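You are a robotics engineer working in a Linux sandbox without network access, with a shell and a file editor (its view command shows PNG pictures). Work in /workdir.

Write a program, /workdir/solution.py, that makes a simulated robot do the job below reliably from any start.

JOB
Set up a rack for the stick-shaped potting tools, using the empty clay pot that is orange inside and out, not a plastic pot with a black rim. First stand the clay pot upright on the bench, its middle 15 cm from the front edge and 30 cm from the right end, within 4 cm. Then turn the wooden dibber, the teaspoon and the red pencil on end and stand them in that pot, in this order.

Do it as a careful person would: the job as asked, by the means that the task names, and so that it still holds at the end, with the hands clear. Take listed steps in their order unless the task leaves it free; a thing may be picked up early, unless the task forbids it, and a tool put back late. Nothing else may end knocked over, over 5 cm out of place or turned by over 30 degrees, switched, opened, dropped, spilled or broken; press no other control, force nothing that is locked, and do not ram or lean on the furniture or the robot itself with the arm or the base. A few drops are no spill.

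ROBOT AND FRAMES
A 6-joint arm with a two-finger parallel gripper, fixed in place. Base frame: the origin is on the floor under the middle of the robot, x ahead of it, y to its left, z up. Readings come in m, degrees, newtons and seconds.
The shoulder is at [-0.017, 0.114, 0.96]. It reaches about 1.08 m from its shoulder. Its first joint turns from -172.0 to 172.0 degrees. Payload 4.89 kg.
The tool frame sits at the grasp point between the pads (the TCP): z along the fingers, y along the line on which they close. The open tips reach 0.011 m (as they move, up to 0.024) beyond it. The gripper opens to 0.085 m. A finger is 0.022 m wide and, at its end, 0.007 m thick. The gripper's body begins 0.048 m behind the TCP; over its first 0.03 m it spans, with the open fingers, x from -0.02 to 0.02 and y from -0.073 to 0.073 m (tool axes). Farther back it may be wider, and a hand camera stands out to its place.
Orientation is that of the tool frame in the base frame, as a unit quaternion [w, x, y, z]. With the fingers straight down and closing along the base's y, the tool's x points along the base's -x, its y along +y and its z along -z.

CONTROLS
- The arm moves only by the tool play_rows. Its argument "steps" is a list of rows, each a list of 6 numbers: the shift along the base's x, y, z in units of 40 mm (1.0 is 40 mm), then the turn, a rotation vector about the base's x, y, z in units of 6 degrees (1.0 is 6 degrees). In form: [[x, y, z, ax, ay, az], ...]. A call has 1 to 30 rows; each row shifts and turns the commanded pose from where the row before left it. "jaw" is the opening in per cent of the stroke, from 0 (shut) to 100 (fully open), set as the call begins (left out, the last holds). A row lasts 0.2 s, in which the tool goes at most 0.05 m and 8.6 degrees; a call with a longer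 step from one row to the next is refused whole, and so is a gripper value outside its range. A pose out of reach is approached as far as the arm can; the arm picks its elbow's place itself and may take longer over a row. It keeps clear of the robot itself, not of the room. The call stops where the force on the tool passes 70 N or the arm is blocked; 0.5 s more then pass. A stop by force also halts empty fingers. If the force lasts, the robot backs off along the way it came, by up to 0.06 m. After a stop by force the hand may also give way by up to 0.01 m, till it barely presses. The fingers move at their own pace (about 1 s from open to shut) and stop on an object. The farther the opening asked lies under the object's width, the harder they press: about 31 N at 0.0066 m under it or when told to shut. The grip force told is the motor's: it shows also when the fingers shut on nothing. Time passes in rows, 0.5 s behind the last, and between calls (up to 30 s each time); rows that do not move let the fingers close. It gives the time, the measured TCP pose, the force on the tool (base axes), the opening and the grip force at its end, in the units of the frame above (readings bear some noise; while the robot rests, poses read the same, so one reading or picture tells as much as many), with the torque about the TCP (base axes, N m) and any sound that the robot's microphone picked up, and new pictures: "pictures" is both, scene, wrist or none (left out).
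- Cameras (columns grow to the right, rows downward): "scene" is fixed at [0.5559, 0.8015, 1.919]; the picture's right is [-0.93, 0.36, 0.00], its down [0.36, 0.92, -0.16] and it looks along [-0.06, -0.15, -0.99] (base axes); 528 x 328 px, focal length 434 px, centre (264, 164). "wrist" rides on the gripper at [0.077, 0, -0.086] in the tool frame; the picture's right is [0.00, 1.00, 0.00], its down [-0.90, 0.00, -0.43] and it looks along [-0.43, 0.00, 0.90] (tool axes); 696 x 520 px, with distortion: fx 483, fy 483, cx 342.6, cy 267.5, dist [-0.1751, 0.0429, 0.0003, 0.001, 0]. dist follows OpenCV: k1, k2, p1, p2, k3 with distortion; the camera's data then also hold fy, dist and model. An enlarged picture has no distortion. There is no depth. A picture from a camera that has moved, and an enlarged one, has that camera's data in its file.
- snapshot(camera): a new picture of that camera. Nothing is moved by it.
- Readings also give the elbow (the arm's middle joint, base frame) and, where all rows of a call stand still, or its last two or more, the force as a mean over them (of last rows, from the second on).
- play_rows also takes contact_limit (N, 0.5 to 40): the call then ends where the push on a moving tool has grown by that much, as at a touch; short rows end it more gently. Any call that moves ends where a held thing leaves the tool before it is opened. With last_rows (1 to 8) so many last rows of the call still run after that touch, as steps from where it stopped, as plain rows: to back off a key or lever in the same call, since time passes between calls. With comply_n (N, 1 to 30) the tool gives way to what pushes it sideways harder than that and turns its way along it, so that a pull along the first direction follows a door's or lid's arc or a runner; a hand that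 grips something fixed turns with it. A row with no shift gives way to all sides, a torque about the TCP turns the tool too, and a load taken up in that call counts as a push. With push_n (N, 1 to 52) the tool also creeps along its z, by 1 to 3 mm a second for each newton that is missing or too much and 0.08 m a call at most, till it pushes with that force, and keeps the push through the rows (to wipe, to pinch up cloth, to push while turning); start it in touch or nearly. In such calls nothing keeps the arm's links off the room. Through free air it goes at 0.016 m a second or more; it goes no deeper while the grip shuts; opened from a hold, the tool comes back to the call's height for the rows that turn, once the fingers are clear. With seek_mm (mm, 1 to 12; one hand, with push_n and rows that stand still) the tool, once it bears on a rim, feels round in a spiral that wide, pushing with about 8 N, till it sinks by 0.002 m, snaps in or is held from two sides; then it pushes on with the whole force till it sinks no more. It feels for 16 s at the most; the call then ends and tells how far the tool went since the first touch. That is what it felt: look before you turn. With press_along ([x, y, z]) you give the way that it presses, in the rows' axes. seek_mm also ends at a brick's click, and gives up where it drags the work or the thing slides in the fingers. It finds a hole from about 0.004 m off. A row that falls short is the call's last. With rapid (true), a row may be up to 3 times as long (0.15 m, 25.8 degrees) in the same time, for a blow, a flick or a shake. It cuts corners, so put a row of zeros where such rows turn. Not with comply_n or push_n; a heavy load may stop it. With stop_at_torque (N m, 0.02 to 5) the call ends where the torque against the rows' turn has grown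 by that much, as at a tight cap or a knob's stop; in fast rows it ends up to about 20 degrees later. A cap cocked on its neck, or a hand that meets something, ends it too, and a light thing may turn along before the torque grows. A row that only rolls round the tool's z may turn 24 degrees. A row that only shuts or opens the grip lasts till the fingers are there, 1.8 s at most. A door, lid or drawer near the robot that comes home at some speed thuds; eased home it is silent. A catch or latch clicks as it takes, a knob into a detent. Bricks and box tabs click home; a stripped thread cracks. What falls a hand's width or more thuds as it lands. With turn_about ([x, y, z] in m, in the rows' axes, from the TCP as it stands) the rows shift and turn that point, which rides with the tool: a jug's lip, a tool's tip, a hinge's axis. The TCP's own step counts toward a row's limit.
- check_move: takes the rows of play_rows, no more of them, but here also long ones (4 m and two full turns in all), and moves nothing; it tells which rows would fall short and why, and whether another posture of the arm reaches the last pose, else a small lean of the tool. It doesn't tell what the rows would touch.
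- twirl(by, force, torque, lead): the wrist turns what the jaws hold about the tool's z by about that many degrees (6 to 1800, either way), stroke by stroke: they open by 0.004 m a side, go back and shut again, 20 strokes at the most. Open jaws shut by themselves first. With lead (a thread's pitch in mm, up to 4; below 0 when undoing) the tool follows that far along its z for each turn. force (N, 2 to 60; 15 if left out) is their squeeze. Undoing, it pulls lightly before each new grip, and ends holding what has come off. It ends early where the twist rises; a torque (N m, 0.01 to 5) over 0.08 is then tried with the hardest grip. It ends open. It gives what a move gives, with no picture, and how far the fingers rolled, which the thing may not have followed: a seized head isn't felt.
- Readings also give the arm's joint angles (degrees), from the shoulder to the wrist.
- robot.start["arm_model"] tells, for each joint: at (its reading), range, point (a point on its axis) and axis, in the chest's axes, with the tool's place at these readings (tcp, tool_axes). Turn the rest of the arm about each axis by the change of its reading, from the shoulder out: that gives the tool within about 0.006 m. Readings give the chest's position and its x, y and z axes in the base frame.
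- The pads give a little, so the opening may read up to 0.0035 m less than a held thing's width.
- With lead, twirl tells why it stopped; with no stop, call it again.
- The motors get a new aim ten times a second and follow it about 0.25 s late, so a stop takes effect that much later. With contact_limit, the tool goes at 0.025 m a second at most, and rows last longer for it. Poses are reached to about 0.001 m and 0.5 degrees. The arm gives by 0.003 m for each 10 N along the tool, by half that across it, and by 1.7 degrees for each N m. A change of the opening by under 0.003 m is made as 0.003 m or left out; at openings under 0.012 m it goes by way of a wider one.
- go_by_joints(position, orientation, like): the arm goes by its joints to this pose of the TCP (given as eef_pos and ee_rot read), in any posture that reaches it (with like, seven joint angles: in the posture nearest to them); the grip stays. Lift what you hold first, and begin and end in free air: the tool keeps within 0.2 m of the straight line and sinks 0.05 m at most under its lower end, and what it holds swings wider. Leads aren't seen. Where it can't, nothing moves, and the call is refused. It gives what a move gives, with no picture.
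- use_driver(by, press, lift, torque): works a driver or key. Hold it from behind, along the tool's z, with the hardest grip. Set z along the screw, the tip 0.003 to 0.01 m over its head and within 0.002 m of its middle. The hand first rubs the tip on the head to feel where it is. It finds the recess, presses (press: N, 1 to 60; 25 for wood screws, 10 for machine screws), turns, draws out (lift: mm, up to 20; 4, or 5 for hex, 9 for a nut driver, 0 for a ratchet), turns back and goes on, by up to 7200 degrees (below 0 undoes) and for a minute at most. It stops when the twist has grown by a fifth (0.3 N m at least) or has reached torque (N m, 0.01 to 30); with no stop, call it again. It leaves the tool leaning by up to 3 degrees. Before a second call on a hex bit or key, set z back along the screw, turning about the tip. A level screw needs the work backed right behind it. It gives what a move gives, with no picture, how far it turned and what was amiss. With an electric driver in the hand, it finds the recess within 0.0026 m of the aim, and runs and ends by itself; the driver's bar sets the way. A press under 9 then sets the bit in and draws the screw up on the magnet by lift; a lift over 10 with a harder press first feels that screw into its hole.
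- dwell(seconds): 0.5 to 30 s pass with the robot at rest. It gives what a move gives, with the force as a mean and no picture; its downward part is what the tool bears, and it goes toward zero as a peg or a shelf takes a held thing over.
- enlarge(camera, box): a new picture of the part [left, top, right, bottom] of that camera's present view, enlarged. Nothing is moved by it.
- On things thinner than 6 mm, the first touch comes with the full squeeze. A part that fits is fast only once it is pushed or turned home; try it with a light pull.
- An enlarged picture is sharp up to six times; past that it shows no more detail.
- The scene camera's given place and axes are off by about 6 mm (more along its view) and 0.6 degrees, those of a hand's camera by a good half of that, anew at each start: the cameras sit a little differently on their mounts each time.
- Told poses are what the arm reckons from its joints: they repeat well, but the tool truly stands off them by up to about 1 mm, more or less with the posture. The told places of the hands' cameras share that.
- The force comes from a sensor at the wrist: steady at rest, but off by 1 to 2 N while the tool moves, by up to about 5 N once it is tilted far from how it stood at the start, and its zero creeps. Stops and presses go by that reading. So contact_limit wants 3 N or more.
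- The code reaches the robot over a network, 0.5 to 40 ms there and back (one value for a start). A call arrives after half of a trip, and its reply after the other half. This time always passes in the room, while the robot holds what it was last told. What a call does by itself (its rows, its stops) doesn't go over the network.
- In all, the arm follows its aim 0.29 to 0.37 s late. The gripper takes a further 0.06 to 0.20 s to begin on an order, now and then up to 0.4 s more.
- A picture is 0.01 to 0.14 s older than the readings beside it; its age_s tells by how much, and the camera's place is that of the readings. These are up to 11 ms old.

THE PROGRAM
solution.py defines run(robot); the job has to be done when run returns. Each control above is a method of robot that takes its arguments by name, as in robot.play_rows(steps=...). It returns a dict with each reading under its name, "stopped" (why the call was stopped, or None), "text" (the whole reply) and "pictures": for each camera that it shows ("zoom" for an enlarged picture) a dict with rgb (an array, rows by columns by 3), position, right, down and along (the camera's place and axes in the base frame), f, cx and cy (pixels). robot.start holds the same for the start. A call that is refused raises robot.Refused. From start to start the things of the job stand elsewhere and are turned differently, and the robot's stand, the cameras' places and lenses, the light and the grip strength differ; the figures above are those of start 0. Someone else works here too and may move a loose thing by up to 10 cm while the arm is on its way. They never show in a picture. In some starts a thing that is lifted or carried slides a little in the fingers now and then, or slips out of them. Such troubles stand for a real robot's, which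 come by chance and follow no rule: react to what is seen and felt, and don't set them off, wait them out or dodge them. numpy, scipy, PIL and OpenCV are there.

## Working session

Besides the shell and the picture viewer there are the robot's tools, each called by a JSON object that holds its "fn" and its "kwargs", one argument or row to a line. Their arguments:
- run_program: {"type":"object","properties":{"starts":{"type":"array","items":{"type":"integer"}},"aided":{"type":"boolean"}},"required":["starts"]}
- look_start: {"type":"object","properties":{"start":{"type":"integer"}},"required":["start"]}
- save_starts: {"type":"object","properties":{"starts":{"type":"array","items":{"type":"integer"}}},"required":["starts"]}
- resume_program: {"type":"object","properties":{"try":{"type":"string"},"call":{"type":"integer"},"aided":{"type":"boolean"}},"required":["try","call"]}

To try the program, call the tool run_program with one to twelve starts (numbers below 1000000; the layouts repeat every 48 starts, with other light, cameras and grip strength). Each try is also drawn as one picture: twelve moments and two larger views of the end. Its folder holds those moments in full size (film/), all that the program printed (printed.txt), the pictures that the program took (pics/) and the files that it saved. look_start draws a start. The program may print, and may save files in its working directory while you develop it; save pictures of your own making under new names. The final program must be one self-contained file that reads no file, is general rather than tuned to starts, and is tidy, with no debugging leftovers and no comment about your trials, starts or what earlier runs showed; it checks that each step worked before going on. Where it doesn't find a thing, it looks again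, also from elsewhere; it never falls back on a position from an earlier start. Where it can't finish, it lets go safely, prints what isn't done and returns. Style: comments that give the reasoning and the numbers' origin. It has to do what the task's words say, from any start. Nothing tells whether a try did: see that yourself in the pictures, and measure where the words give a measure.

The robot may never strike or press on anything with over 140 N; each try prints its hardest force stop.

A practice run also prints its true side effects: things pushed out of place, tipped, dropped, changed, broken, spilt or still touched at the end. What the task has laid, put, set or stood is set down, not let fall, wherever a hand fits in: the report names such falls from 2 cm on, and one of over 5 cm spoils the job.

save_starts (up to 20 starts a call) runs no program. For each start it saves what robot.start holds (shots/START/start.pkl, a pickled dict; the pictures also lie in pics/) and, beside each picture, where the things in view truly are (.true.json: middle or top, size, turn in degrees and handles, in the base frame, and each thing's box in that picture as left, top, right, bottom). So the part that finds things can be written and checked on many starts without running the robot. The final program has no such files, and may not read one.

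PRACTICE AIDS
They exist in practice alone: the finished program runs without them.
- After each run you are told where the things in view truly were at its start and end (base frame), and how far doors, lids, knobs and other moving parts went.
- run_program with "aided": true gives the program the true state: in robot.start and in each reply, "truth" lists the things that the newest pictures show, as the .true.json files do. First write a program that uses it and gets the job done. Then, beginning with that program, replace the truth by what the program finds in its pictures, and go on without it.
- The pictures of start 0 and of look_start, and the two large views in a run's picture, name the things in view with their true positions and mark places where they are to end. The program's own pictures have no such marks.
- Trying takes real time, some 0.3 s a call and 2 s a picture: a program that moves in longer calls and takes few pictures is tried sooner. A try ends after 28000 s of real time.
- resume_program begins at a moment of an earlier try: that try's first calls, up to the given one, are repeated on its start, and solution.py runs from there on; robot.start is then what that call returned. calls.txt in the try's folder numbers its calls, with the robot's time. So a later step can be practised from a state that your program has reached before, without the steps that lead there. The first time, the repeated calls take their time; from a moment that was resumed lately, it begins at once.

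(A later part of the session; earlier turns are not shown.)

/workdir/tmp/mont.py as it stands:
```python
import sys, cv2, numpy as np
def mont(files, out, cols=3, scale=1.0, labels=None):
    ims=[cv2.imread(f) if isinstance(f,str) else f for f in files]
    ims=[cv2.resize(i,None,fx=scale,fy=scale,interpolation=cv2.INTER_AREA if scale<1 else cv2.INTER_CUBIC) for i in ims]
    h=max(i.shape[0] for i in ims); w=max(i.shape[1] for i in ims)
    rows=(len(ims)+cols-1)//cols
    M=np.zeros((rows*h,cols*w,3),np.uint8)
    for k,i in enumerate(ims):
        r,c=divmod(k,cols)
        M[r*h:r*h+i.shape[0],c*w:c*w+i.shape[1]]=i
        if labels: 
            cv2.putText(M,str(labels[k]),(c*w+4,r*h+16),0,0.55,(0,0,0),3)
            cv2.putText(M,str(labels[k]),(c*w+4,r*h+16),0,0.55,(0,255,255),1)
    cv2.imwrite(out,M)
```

View /workdir/tmp/a.png

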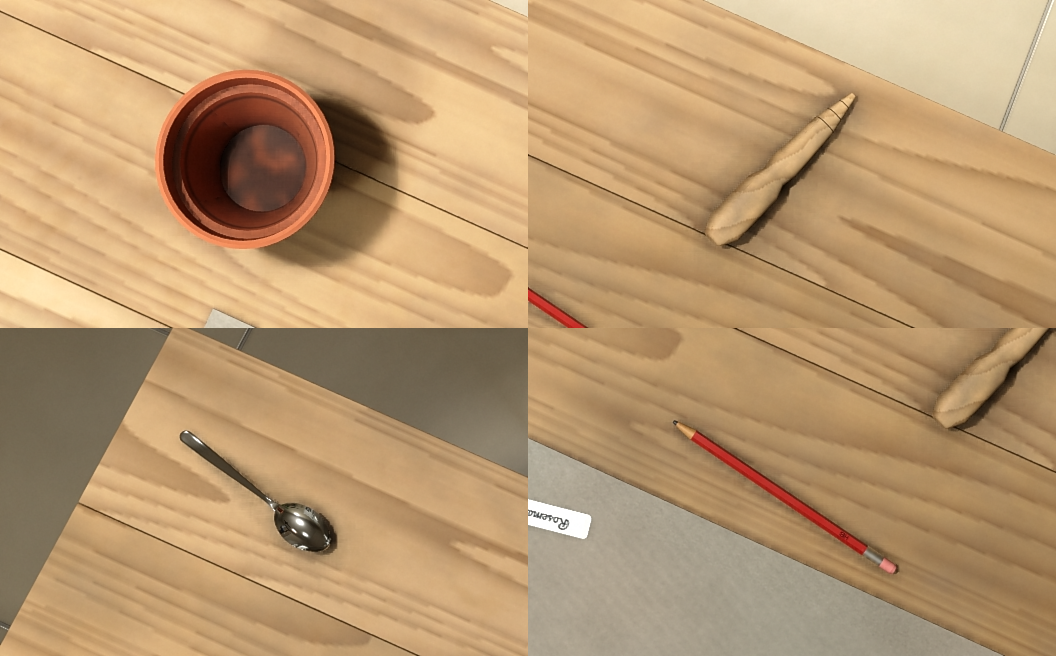

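View /workdir/tmp/b.png

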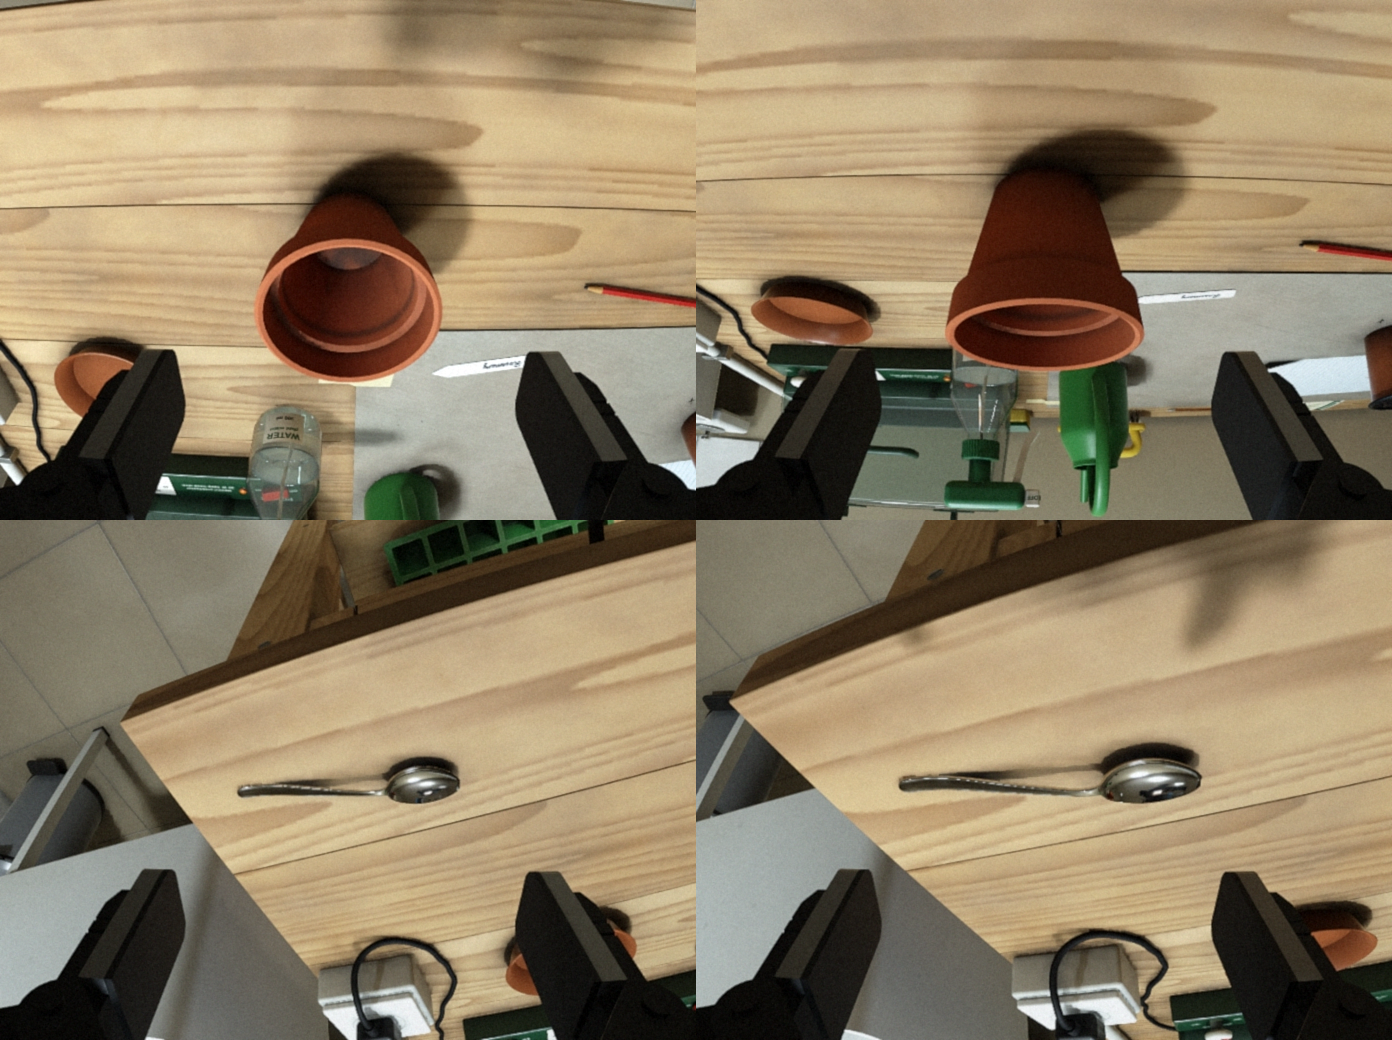

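View /workdir/tmp/c.png

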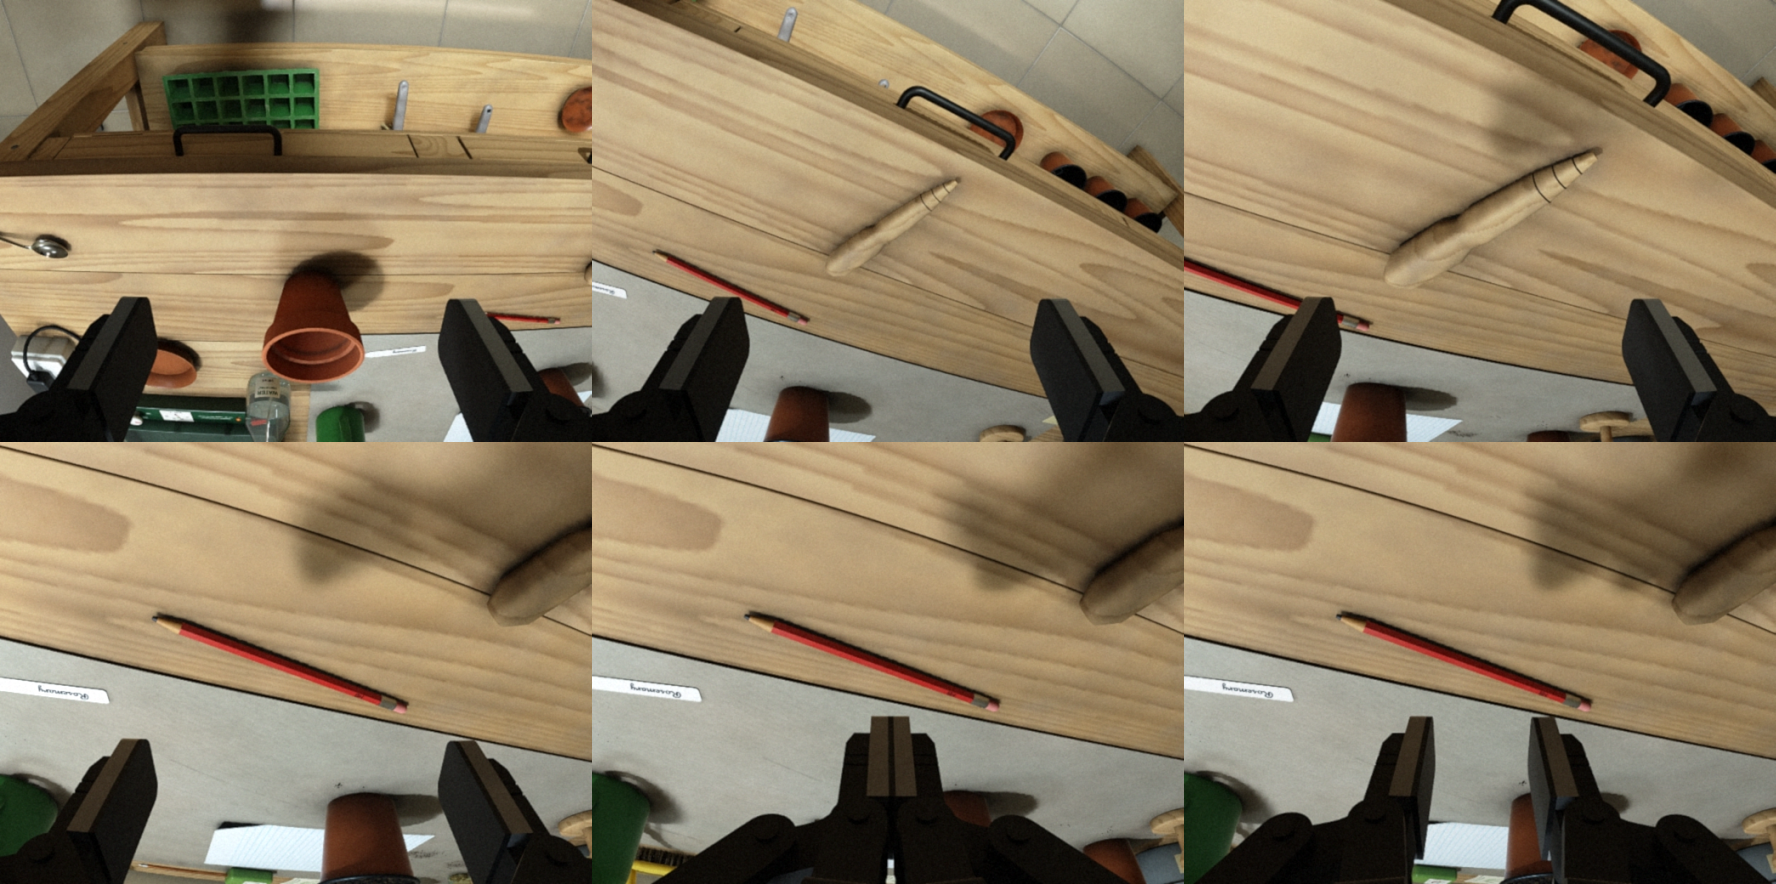

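View /workdir/runs/004_start0/film.png

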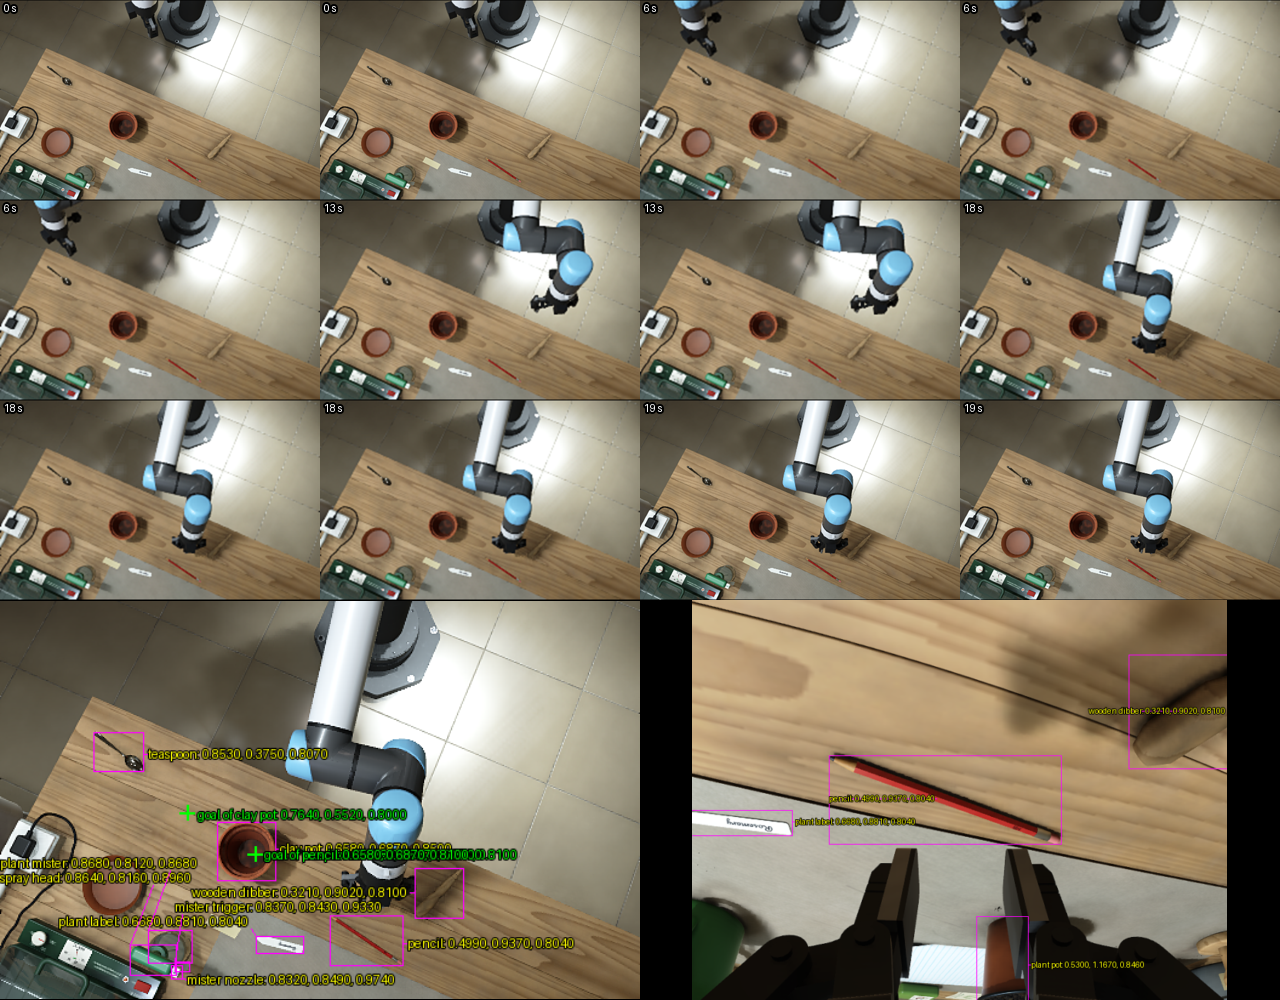

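```bash
cd /workdir; cat > solution.py <<'E'
import numpy as np, cv2, pickle
from scipy.spatial.transform import Rotation as Rot
def quatR(q): return Rot.from_quat([q[1],q[2],q[3],q[0]]).as_matrix()
def run(robot):
    st=robot.start
    cam=st['pictures']['scene']
    last=st
    log=[]
    def go(p,R,step=0.04,**kw):
        nonlocal last
        p0=np.array(last['eef_pos']);R0=quatR(last['ee_rot'])
        dp=np.array(p)-p0; w=Rot.from_matrix(R@R0.T).as_rotvec(degrees=True)
        n=int(max(1,np.ceil(np.linalg.norm(dp)/step),np.ceil(np.linalg.norm(w)/7)))
        last=robot.play_rows(steps=[list(dp/n/0.04)+list(w/n/6)]*n,**kw)
        print(last['t'],last['eef_pos'],np.round(p,4),last['stopped'],last['force'],last['finger_gap'],last['joint angles'])
    def pose(az,tilt,roll=0):
        a,t=np.radians([az,tilt]); h=np.array([np.cos(a),np.sin(a),0])
        z=h*np.sin(t)+np.array([0,0,-np.cos(t)]); y=np.cross([0,0,1],h); return np.c_[np.cross(y,z),y,z]@Rot.from_euler('z',roll,degrees=True).as_matrix()
    def zoom(c,w):
        d=np.array(c)-cam['position']
        u=cam['cx']+cam['f']*d@cam['right']/(d@cam['along']); v=cam['cy']+cam['f']*d@cam['down']/(d@cam['along'])
        r=robot.enlarge(camera='scene',box=[int(u-w),int(v-w*.62),int(u+w),int(v+w*.62)])
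        log.append((r['pictures']['zoom'],last['eef_pos'],last['ee_rot'],last['finger_gap']))
    p=np.array([0.62,0.78,1.05])
    go(p,pose(50,80,0)); zoom(p-pose(50,80)[:,2]*0.09,90)
    go(p,pose(50,80,0),jaw=35); zoom(p-pose(50,80)[:,2]*0.09,90)
    go(p,pose(50,80,90),jaw=100); zoom(p-pose(50,80)[:,2]*0.09,90)
    go(p,pose(50,80,160),jaw=0);zoom(p-pose(50,80)[:,2]*0.09,90)
    zoom(p-pose(50,80)[:,2]*0.25,130)
    go(p,pose(50,80,60))
    pickle.dump(log,open('hand.pkl','wb'))
    go([0.72,0.5,1.05],pose(45,0,0))
    for jaw in (0,20,35,55,75,100):
        go([0.72,0.5,0.84],pose(45,0,0),jaw=jaw)
        last=robot.play_rows(steps=[[0]*6]*3)
        go([0.72,0.5,0.80],pose(45,0,0),step=0.002,contact_limit=4)
        if jaw==0: print(last['text'])
        last=robot.play_rows(steps=[[0]*6]*3); print('   rest',last['eef_pos'],last['mean force'])
    go([0.72,0.5,0.84],pose(45,0,0),jaw=35)
    go([0.72,0.5,0.84],pose(45,25,0))
    go([0.72,0.5,0.80],pose(45,25,0),step=0.002,contact_limit=4)
    last=robot.play_rows(steps=[[0]*6]*3); print('   rest',last['eef_pos'],last['mean force'])
    go([0.72,0.5,0.84],pose(45,25,0))
    go([0.72,0.5,0.80],pose(45,25,0),step=0.005,contact_limit=4)
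    last=robot.play_rows(steps=[[0]*6]*3); print('   rest',last['eef_pos'],last['mean force'])
    go([0.72,0.5,0.94],pose(45,25,0))
E
```

```text
(no output)
```

{"fn": "run_program", "kwargs": {
  "starts": [0]
}}

```text
start 0: the program ran to its end; ended at 74 s after 43 calls; force stops 0; side effects: none; picture: runs/005_start0/film.png
truly, at the start (base frame, m): clay pot middle [0.658, 0.687, 0.85], turned 152.0 degrees; potting bench top [0.325, 0.962, 0.8], turned -45.0 degrees; wooden dibber middle [0.321, 0.902, 0.81], turned -158.0 degrees; teaspoon middle [0.853, 0.375, 0.807], turned 122.0 degrees; pencil middle [0.499, 0.937, 0.804], turned -55.0 degrees
truly, at the end (base frame, m): clay pot middle [0.658, 0.687, 0.85], turned 152.0 degrees; potting bench top [0.325, 0.962, 0.8], turned -45.0 degrees; wooden dibber middle [0.321, 0.902, 0.81], turned -158.0 degrees; teaspoon middle [0.853, 0.375, 0.807], turned 122.0 degrees; pencil middle [0.499, 0.937, 0.804], turned -55.0 degrees; pot saucer middle [0.944, 0.647, 0.812], turned -45.0 degrees; spray head middle [0.864, 0.816, 0.896], turned -45.0 degrees; plant mister middle [0.868, 0.812, 0.868], turned -45.0 degrees; mister trigger middle [0.837, 0.843, 0.933], turned to -0.0 degrees (shut 0.0, open 20.0); heated propagator plug middle [1.075, 0.516, 0.848], turned -45.0 degrees; mister nozzle middle [0.832, 0.849, 0.974], turned to 90.0 degrees (shut 0.0, open 90.0); heated propagator cord middle [1.082, 0.581, 0.812]; plant label middle [0.668, 0.881, 0.804], turned -35.0 degrees; propagator switch middle [0.943, 0.859, 0.834], turned to -12.0 degrees (shut -12.0, open 12.0); thermostat dial middle [1.101, 0.698, 0.842], turned to -90.0 degrees (shut -90.0, open 90.0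)
truly, parts that move: mister nozzle turns from 0 (shut) to 90 (open) degrees: 90 at the start, 90 to 90 on the way, 90 at the end; mister trigger turns from 0 (shut) to 20 (open) degrees: -0 at the start, -0 to -0 on the way, -0 at the end; propagator switch turns from -12 (shut) to 12 (open) degrees: -12 at the start, -12 to -12 on the way, -12 at the end; cloth drawer slides from 0 (shut) to 300 (open) mm: 0 at the start, 0 to 0 on the way, 0 at the end; thermostat dial turns from -90 (shut) to 90 (open) degrees: -90 at the start, -90 to -90 on the way, -90 at the end
0301 [27.9, 55.4, 0.0, 54.9, 110.2, 90.1, -17.1]
   rest [0.72, 0.5001, 0.8235] [0.28, 0.13, 0.18]
41.3 [0.72, 0.5001, 0.8396] [0.72 0.5  0.84] None [0.5, 0.4, -1.1] 0.0468 [27.7, 54.4, 0.0, 54.4, 108.7, 89.5, -17.3]
45.6 [0.72, 0.5, 0.8215] [0.72 0.5  0.8 ] stopped in row 12: the force on the tool changed by as much as was asked; the commanded pose now lies on the row's line, as far along as the tool got [-0.3, -0.6, 0.4] 0.0472 [27.7, 55.4, 0.0, 55.3, 110.7, 89.7, -17.3]
   rest [0.72, 0.5, 0.8215] [-0.17, -0.46, -0.15]
48.5 [0.7198, 0.5, 0.8397] [0.72 0.5  0.84] None [0.2, 0.3, -0.7] 0.0641 [27.8, 54.6, 0.0, 53.9, 108.1, 90.0, -17.2]
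53.1 [0.72, 0.4997, 0.8178] [0.72 0.5  0.8 ] stopped in row 14: the force on the tool changed by as much as was asked; the commanded pose now lies on the row's line, as far along as the tool got [0.0, -0.1, 0.4] 0.0641 [27.9, 55.7, 0.0, 55.2, 110.9, 90.3, -17.1]
   rest [0.72, 0.4997, 0.8179] [-0.1, -0.24, 0.07]
55.3 [0.7206, 0.5006, 0.8395] [0.72 0.5  0.84] None [0.8, 1.0, -0.5] 0.0851 [27.8, 54.3, 0.0, 54.6, 109.4, 90.0, -17.1]
60.6 [0.7205, 0.5006, 0.8107] [0.72 0.5  0.8 ] stopped in row 18: the force on the tool changed by as much as was asked; the commanded pose now lies on the row's line, as far along as the tool got [-0.1, 0.9, 0.3] 0.0851 [27.9, 56.3, 0.0, 54.9, 111.0, 90.0, -17.1]
   rest [0.7205, 0.5006, 0.8108] [-0.14, 0.73, 0.41]
63.5 [0.7199, 0.4995, 0.8395] [0.72 0.5  0.84] None [0.0, 0.3, -1.1] 0.0301 [27.7, 54.2, 0.0, 54.7, 109.1, 89.7, -17.3]
65.0 [0.7199, 0.5, 0.8402] [0.72 0.5  0.84] None [0.7, -1.3, -0.5] 0.0301 [25.5, 46.4, 0.0, 79.8, 149.6, 82.1, -17.8]
67.5 [0.7197, 0.5, 0.8261] [0.72 0.5  0.8 ] stopped in row 10: the force on the tool changed by as much as was asked; the commanded pose now lies on the row's line, as far along as the tool got [1.5, -1.2, 0.5] 0.0301 [25.5, 47.6, 0.0, 80.2, 151.2, 82.0, -17.8]
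   rest [0.7197, 0.5, 0.8261] [1.29, -1.19, 0.1]
69.8 [0.7197, 0.5, 0.8392] [0.72 0.5  0.84] None [0.8, -1.3, -0.5] 0.0301 [25.5, 46.5, 0.0, 80.5, 151.0, 82.1, -17.8]
71.3 [0.7199, 0.4999, 0.8258] [0.72 0.5  0.8 ] stopped in row 5: the force on the tool changed by as much as was asked; the commanded pose now lies on the row's line, as far along as the tool got [1.3, -1.4, 0.3] 0.0301 [25.4, 47.6, 0.0, 80.4, 151.8, 81.7, -17.8]
   rest [0.7198, 0.4999, 0.8258] [1.2, -1.52, 0.03]
73.9 [0.7202, 0.4999, 0.9406] [0.72 0.5  0.94] None [1.2, -1.7, 0.0] 0.0301 [25.4, 39.3, 0.0, 76.2, 139.3, 81.8, -18.2]
```

```bash
cd /workdir; grep -A1 "stopped in" runs/005_start0/printed.txt | cut -c1-90 | head -20; sed -n 10,26p runs/005_start0/printed.txt | cut -c1-250; ls runs/005_start0; python3 -c "
import sys,pickle,cv2,numpy as np; sys.path.insert(0,'tmp')
from mont import mont
from scipy.spatial.transform import Rotation as Rot
L=pickle.load(open('runs/005_start0/hand.pkl','rb'))
ims=[]
for k,(c,p,q,g) in enumerate(L[:4]):
    R=Rot.from_quat([q[1],q[2],q[3],q[0]]).as_matrix(); p=np.array(p)
    a=R[:,1] if k<2 else (R[:,0] if k==2 else R[:,1])
    zz,aa=np.meshgrid(np.arange(-0.23,0.05,0.0004),np.arange(-0.12,0.12,0.0004))
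    P=p+zz[...,None]*R[:,2]+aa[...,None]*a-c['position']
    d=P@c['along']; u=c['cx']+c['f']*(P@c['right'])/d; v=c['cy']+c['f']*(P@c['down'])/d
    im=cv2.remap(c['rgb'][...,::-1].copy(),u.astype('f4'),v.astype('f4'),cv2.INTER_CUBIC)
    im=(255*(im/255.)**0.6).astype('u1')
    for z in np.arange(-0.22,0.05,0.02):
        for y in np.arange(-0.1,0.11,0.02):
            cv2.circle(im,(int((z+0.23)/0.0004),int((y+0.12)/0.0004)),4 if abs(z)<1e-6 and abs(y)<1e-6 else 1,(0,255,255),-1)
    ims.append(im)
mont(ims,'tmp/a.png',2)
"
```

```text
24.6 [0.7204, 0.5006, 0.8235] [0.72 0.5  0.8 ] stopped in row 12: the force on the tool ch
t: 24.6
--
stopped in row 12: the force on the tool changed by as much as was asked; the commanded po
   rest [0.7203, 0.5006, 0.8235] [0.26, 0.01, -0.37]
--
31.5 [0.7199, 0.4998, 0.824] [0.72 0.5  0.8 ] stopped in row 11: the force on the tool cha
   rest [0.7199, 0.4998, 0.824] [-0.21, -0.18, 0.17]
--
38.4 [0.72, 0.5001, 0.8234] [0.72 0.5  0.8 ] stopped in row 11: the force on the tool chan
   rest [0.72, 0.5001, 0.8235] [0.28, 0.13, 0.18]
--
45.6 [0.72, 0.5, 0.8215] [0.72 0.5  0.8 ] stopped in row 12: the force on the tool changed
   rest [0.72, 0.5, 0.8215] [-0.17, -0.46, -0.15]
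--
53.1 [0.72, 0.4997, 0.8178] [0.72 0.5  0.8 ] stopped in row 14: the force on the tool chan
   rest [0.72, 0.4997, 0.8179] [-0.1, -0.24, 0.07]
--
60.6 [0.7205, 0.5006, 0.8107] [0.72 0.5  0.8 ] stopped in row 18: the force on the tool ch
   rest [0.7205, 0.5006, 0.8108] [-0.14, 0.73, 0.41]
eef_pos: [0.7204, 0.5006, 0.8235]
ee_rot: [-0.001, -0.384, 0.923, 0.0]
force: [0.4, 0.1, 0.1]
torque: [0.02, 0.01, 0.03]
finger_gap: 0.0
grasp_force: 24.9
joint angles: [27.9, 55.5, 0.0, 54.6, 110.1, 90.0, -17.3]
elbow: [0.3661, 0.1701, 1.2011]
joints allow a turn about the tool's z of: [190.0, -150.0]
chest position: [-0.0001, -0.0001, 0.9601]
chest axes: [[1.0, 0.0, 0.0], [0.0, 1.0, 0.0], [0.0, 0.0, 1.0]]
stopped in row 12: the force on the tool changed by as much as was asked; the commanded pose now lies on the row's line, as far along as the tool got
   rest [0.7203, 0.5006, 0.8235] [0.26, 0.01, -0.37]
27.5 [0.7202, 0.4997, 0.84] [0.72 0.5  0.84] None [0.1, -0.2, -0.1] 0.0167 [28.0, 54.4, 0.0, 54.4, 109.0, 90.4, -16.7]
31.5 [0.7199, 0.4998, 0.824] [0.72 0.5  0.8 ] stopped in row 11: the force on the tool changed by as much as was asked; the commanded pose now lies on the row's line, as far along as the tool got [-0.2, 0.0, 0.5] 0.0167 [27.9, 55.3, 0.0, 55.0, 110.2,
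   rest [0.7199, 0.4998, 0.824] [-0.21, -0.18, 0.17]
34.4 [0.7201, 0.5003, 0.84] [0.72 0.5  0.84] None [-0.4, 0.2, -0.9] 0.0301 [27.9, 54.5, 0.0, 54.1, 108.5, 90.2, -17.1]
calls.txt
film
film.png
hand.pkl
pics
printed.txt
solution.py
```

View /workdir/tmp/a.png

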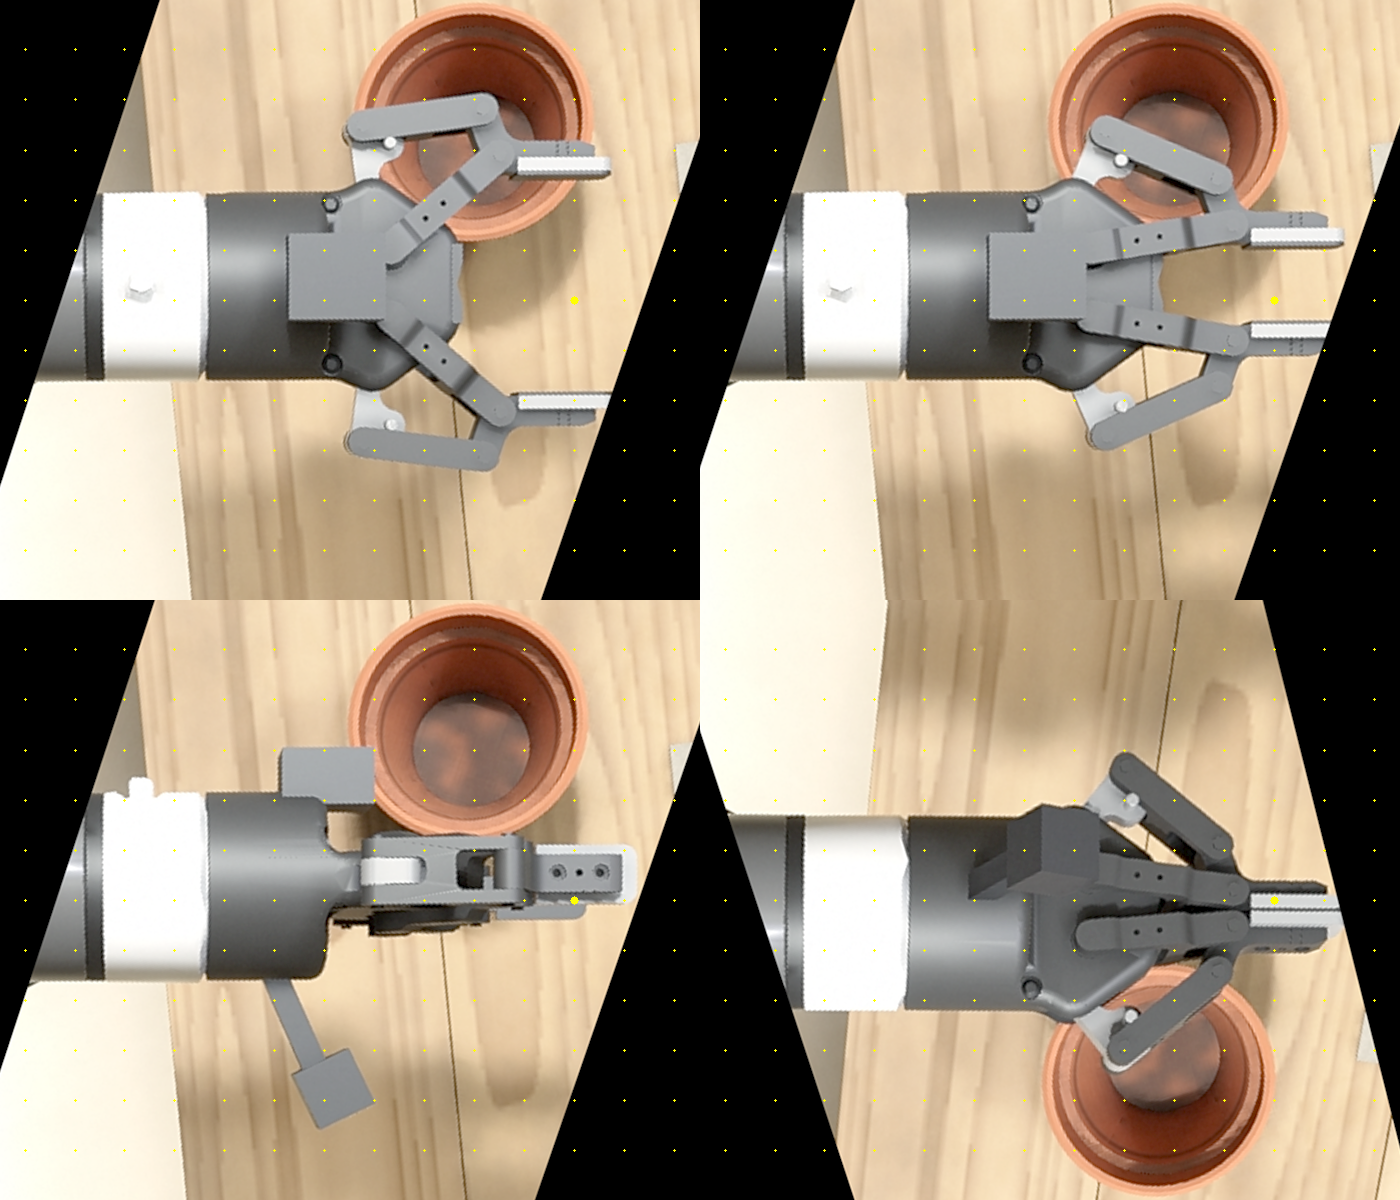

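```bash
cd /workdir; cat > tmp/util.py <<'E'
import json,cv2,numpy as np
def loadcam(stem):
    c=json.load(open(stem+'.json'))
    c={k:(np.array(v) if isinstance(v,list) else v) for k,v in c.items()}
    c['rgb']=cv2.imread(stem+'.png')[...,::-1].copy(); return c
def proj(c,P):
    P=P-c['position']; d=P@c['along']; x=(P@c['right'])/d; y=(P@c['down'])/d
    if 'dist' in c:
        k1,k2,p1,p2,k3=c['dist']; r=x*x+y*y; s=1+r*(k1+r*(k2+r*k3))
        x,y=x*s+2*p1*x*y+p2*(r+2*x*x), y*s+p1*(r+2*y*y)+2*p2*x*y
    return c['cx']+c['f']*x, c['cy']+c.get('fy',c['f'])*y
def rect(c,o,a,b,ra,rb,res,grid=None):
    aa,bb=np.meshgrid(np.arange(*ra,res),np.arange(*rb,res))
    u,v=proj(c,np.array(o)+aa[...,None]*np.array(a)+bb[...,None]*np.array(b))
    im=cv2.remap(c['rgb'][...,::-1].copy(),u.astype('f4'),v.astype('f4'),cv2.INTER_CUBIC)
    if grid:
        for x in np.arange(np.ceil(ra[0]/grid)*grid,ra[1],grid):
            for y in np.arange(np.ceil(rb[0]/grid)*grid,rb[1],grid):
                cv2.circle(im,(int(round((x-ra[0])/res)),int(round((y-rb[0])/res))),3 if abs(x)+abs(y)<1e-6 else 1,(255,0,0),-1)
    return im
E
python3 -c "
import sys; sys.path.insert(0,'tmp')
from util import *; from mont import mont
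P='runs/004_start0/pics/'
def d(a): a=np.radians(a); return np.array([np.cos(a),np.sin(a),0])
ims=[]
for f,c,y in [('002_zoom',[0.321,0.902,0.81],-158),('013_wrist',[0.321,0.902,0.81],-158),('003_zoom',[0.853,0.375,0.807],122),('007_wrist',[0.853,0.375,0.807],122),('004_zoom',[0.499,0.937,0.804],-55),('014_wrist',[0.499,0.937,0.804],-55)]:
    ims.append(rect(loadcam(P+f),c,d(y),d(y-90),(-0.1,0.1),(-0.03,0.03),0.00027,0.01))
ims.append(rect(loadcam(P+'009_wrist'),[0.853,0.375,0.8],d(122),[0,0,-1],(-0.1,0.1),(-0.04,0.02),0.00027,0.01))
mont(ims,'tmp/a.png',2)
ims=[rect(loadcam(P+'006_wrist'),[0.658,0.687,0.8],d(-45),[0,0,-1],(-0.08,0.08),(-0.15,0.03),0.0004,0.01),rect(loadcam(P+'005_wrist'),[0.658,0.687,0.9],d(-45),d(-135),(-0.08,0.08),(-0.08,0.08),0.0004,0.01),rect(loadcam(P+'001_zoom'),[0.658,0.687,0.806],d(-45),d(-135),(-0.08,0.08),(-0.08,0.08),0.0004,0.01)]
mont(ims,'tmp/b.png',3)
"
```

```text
(no output)
```

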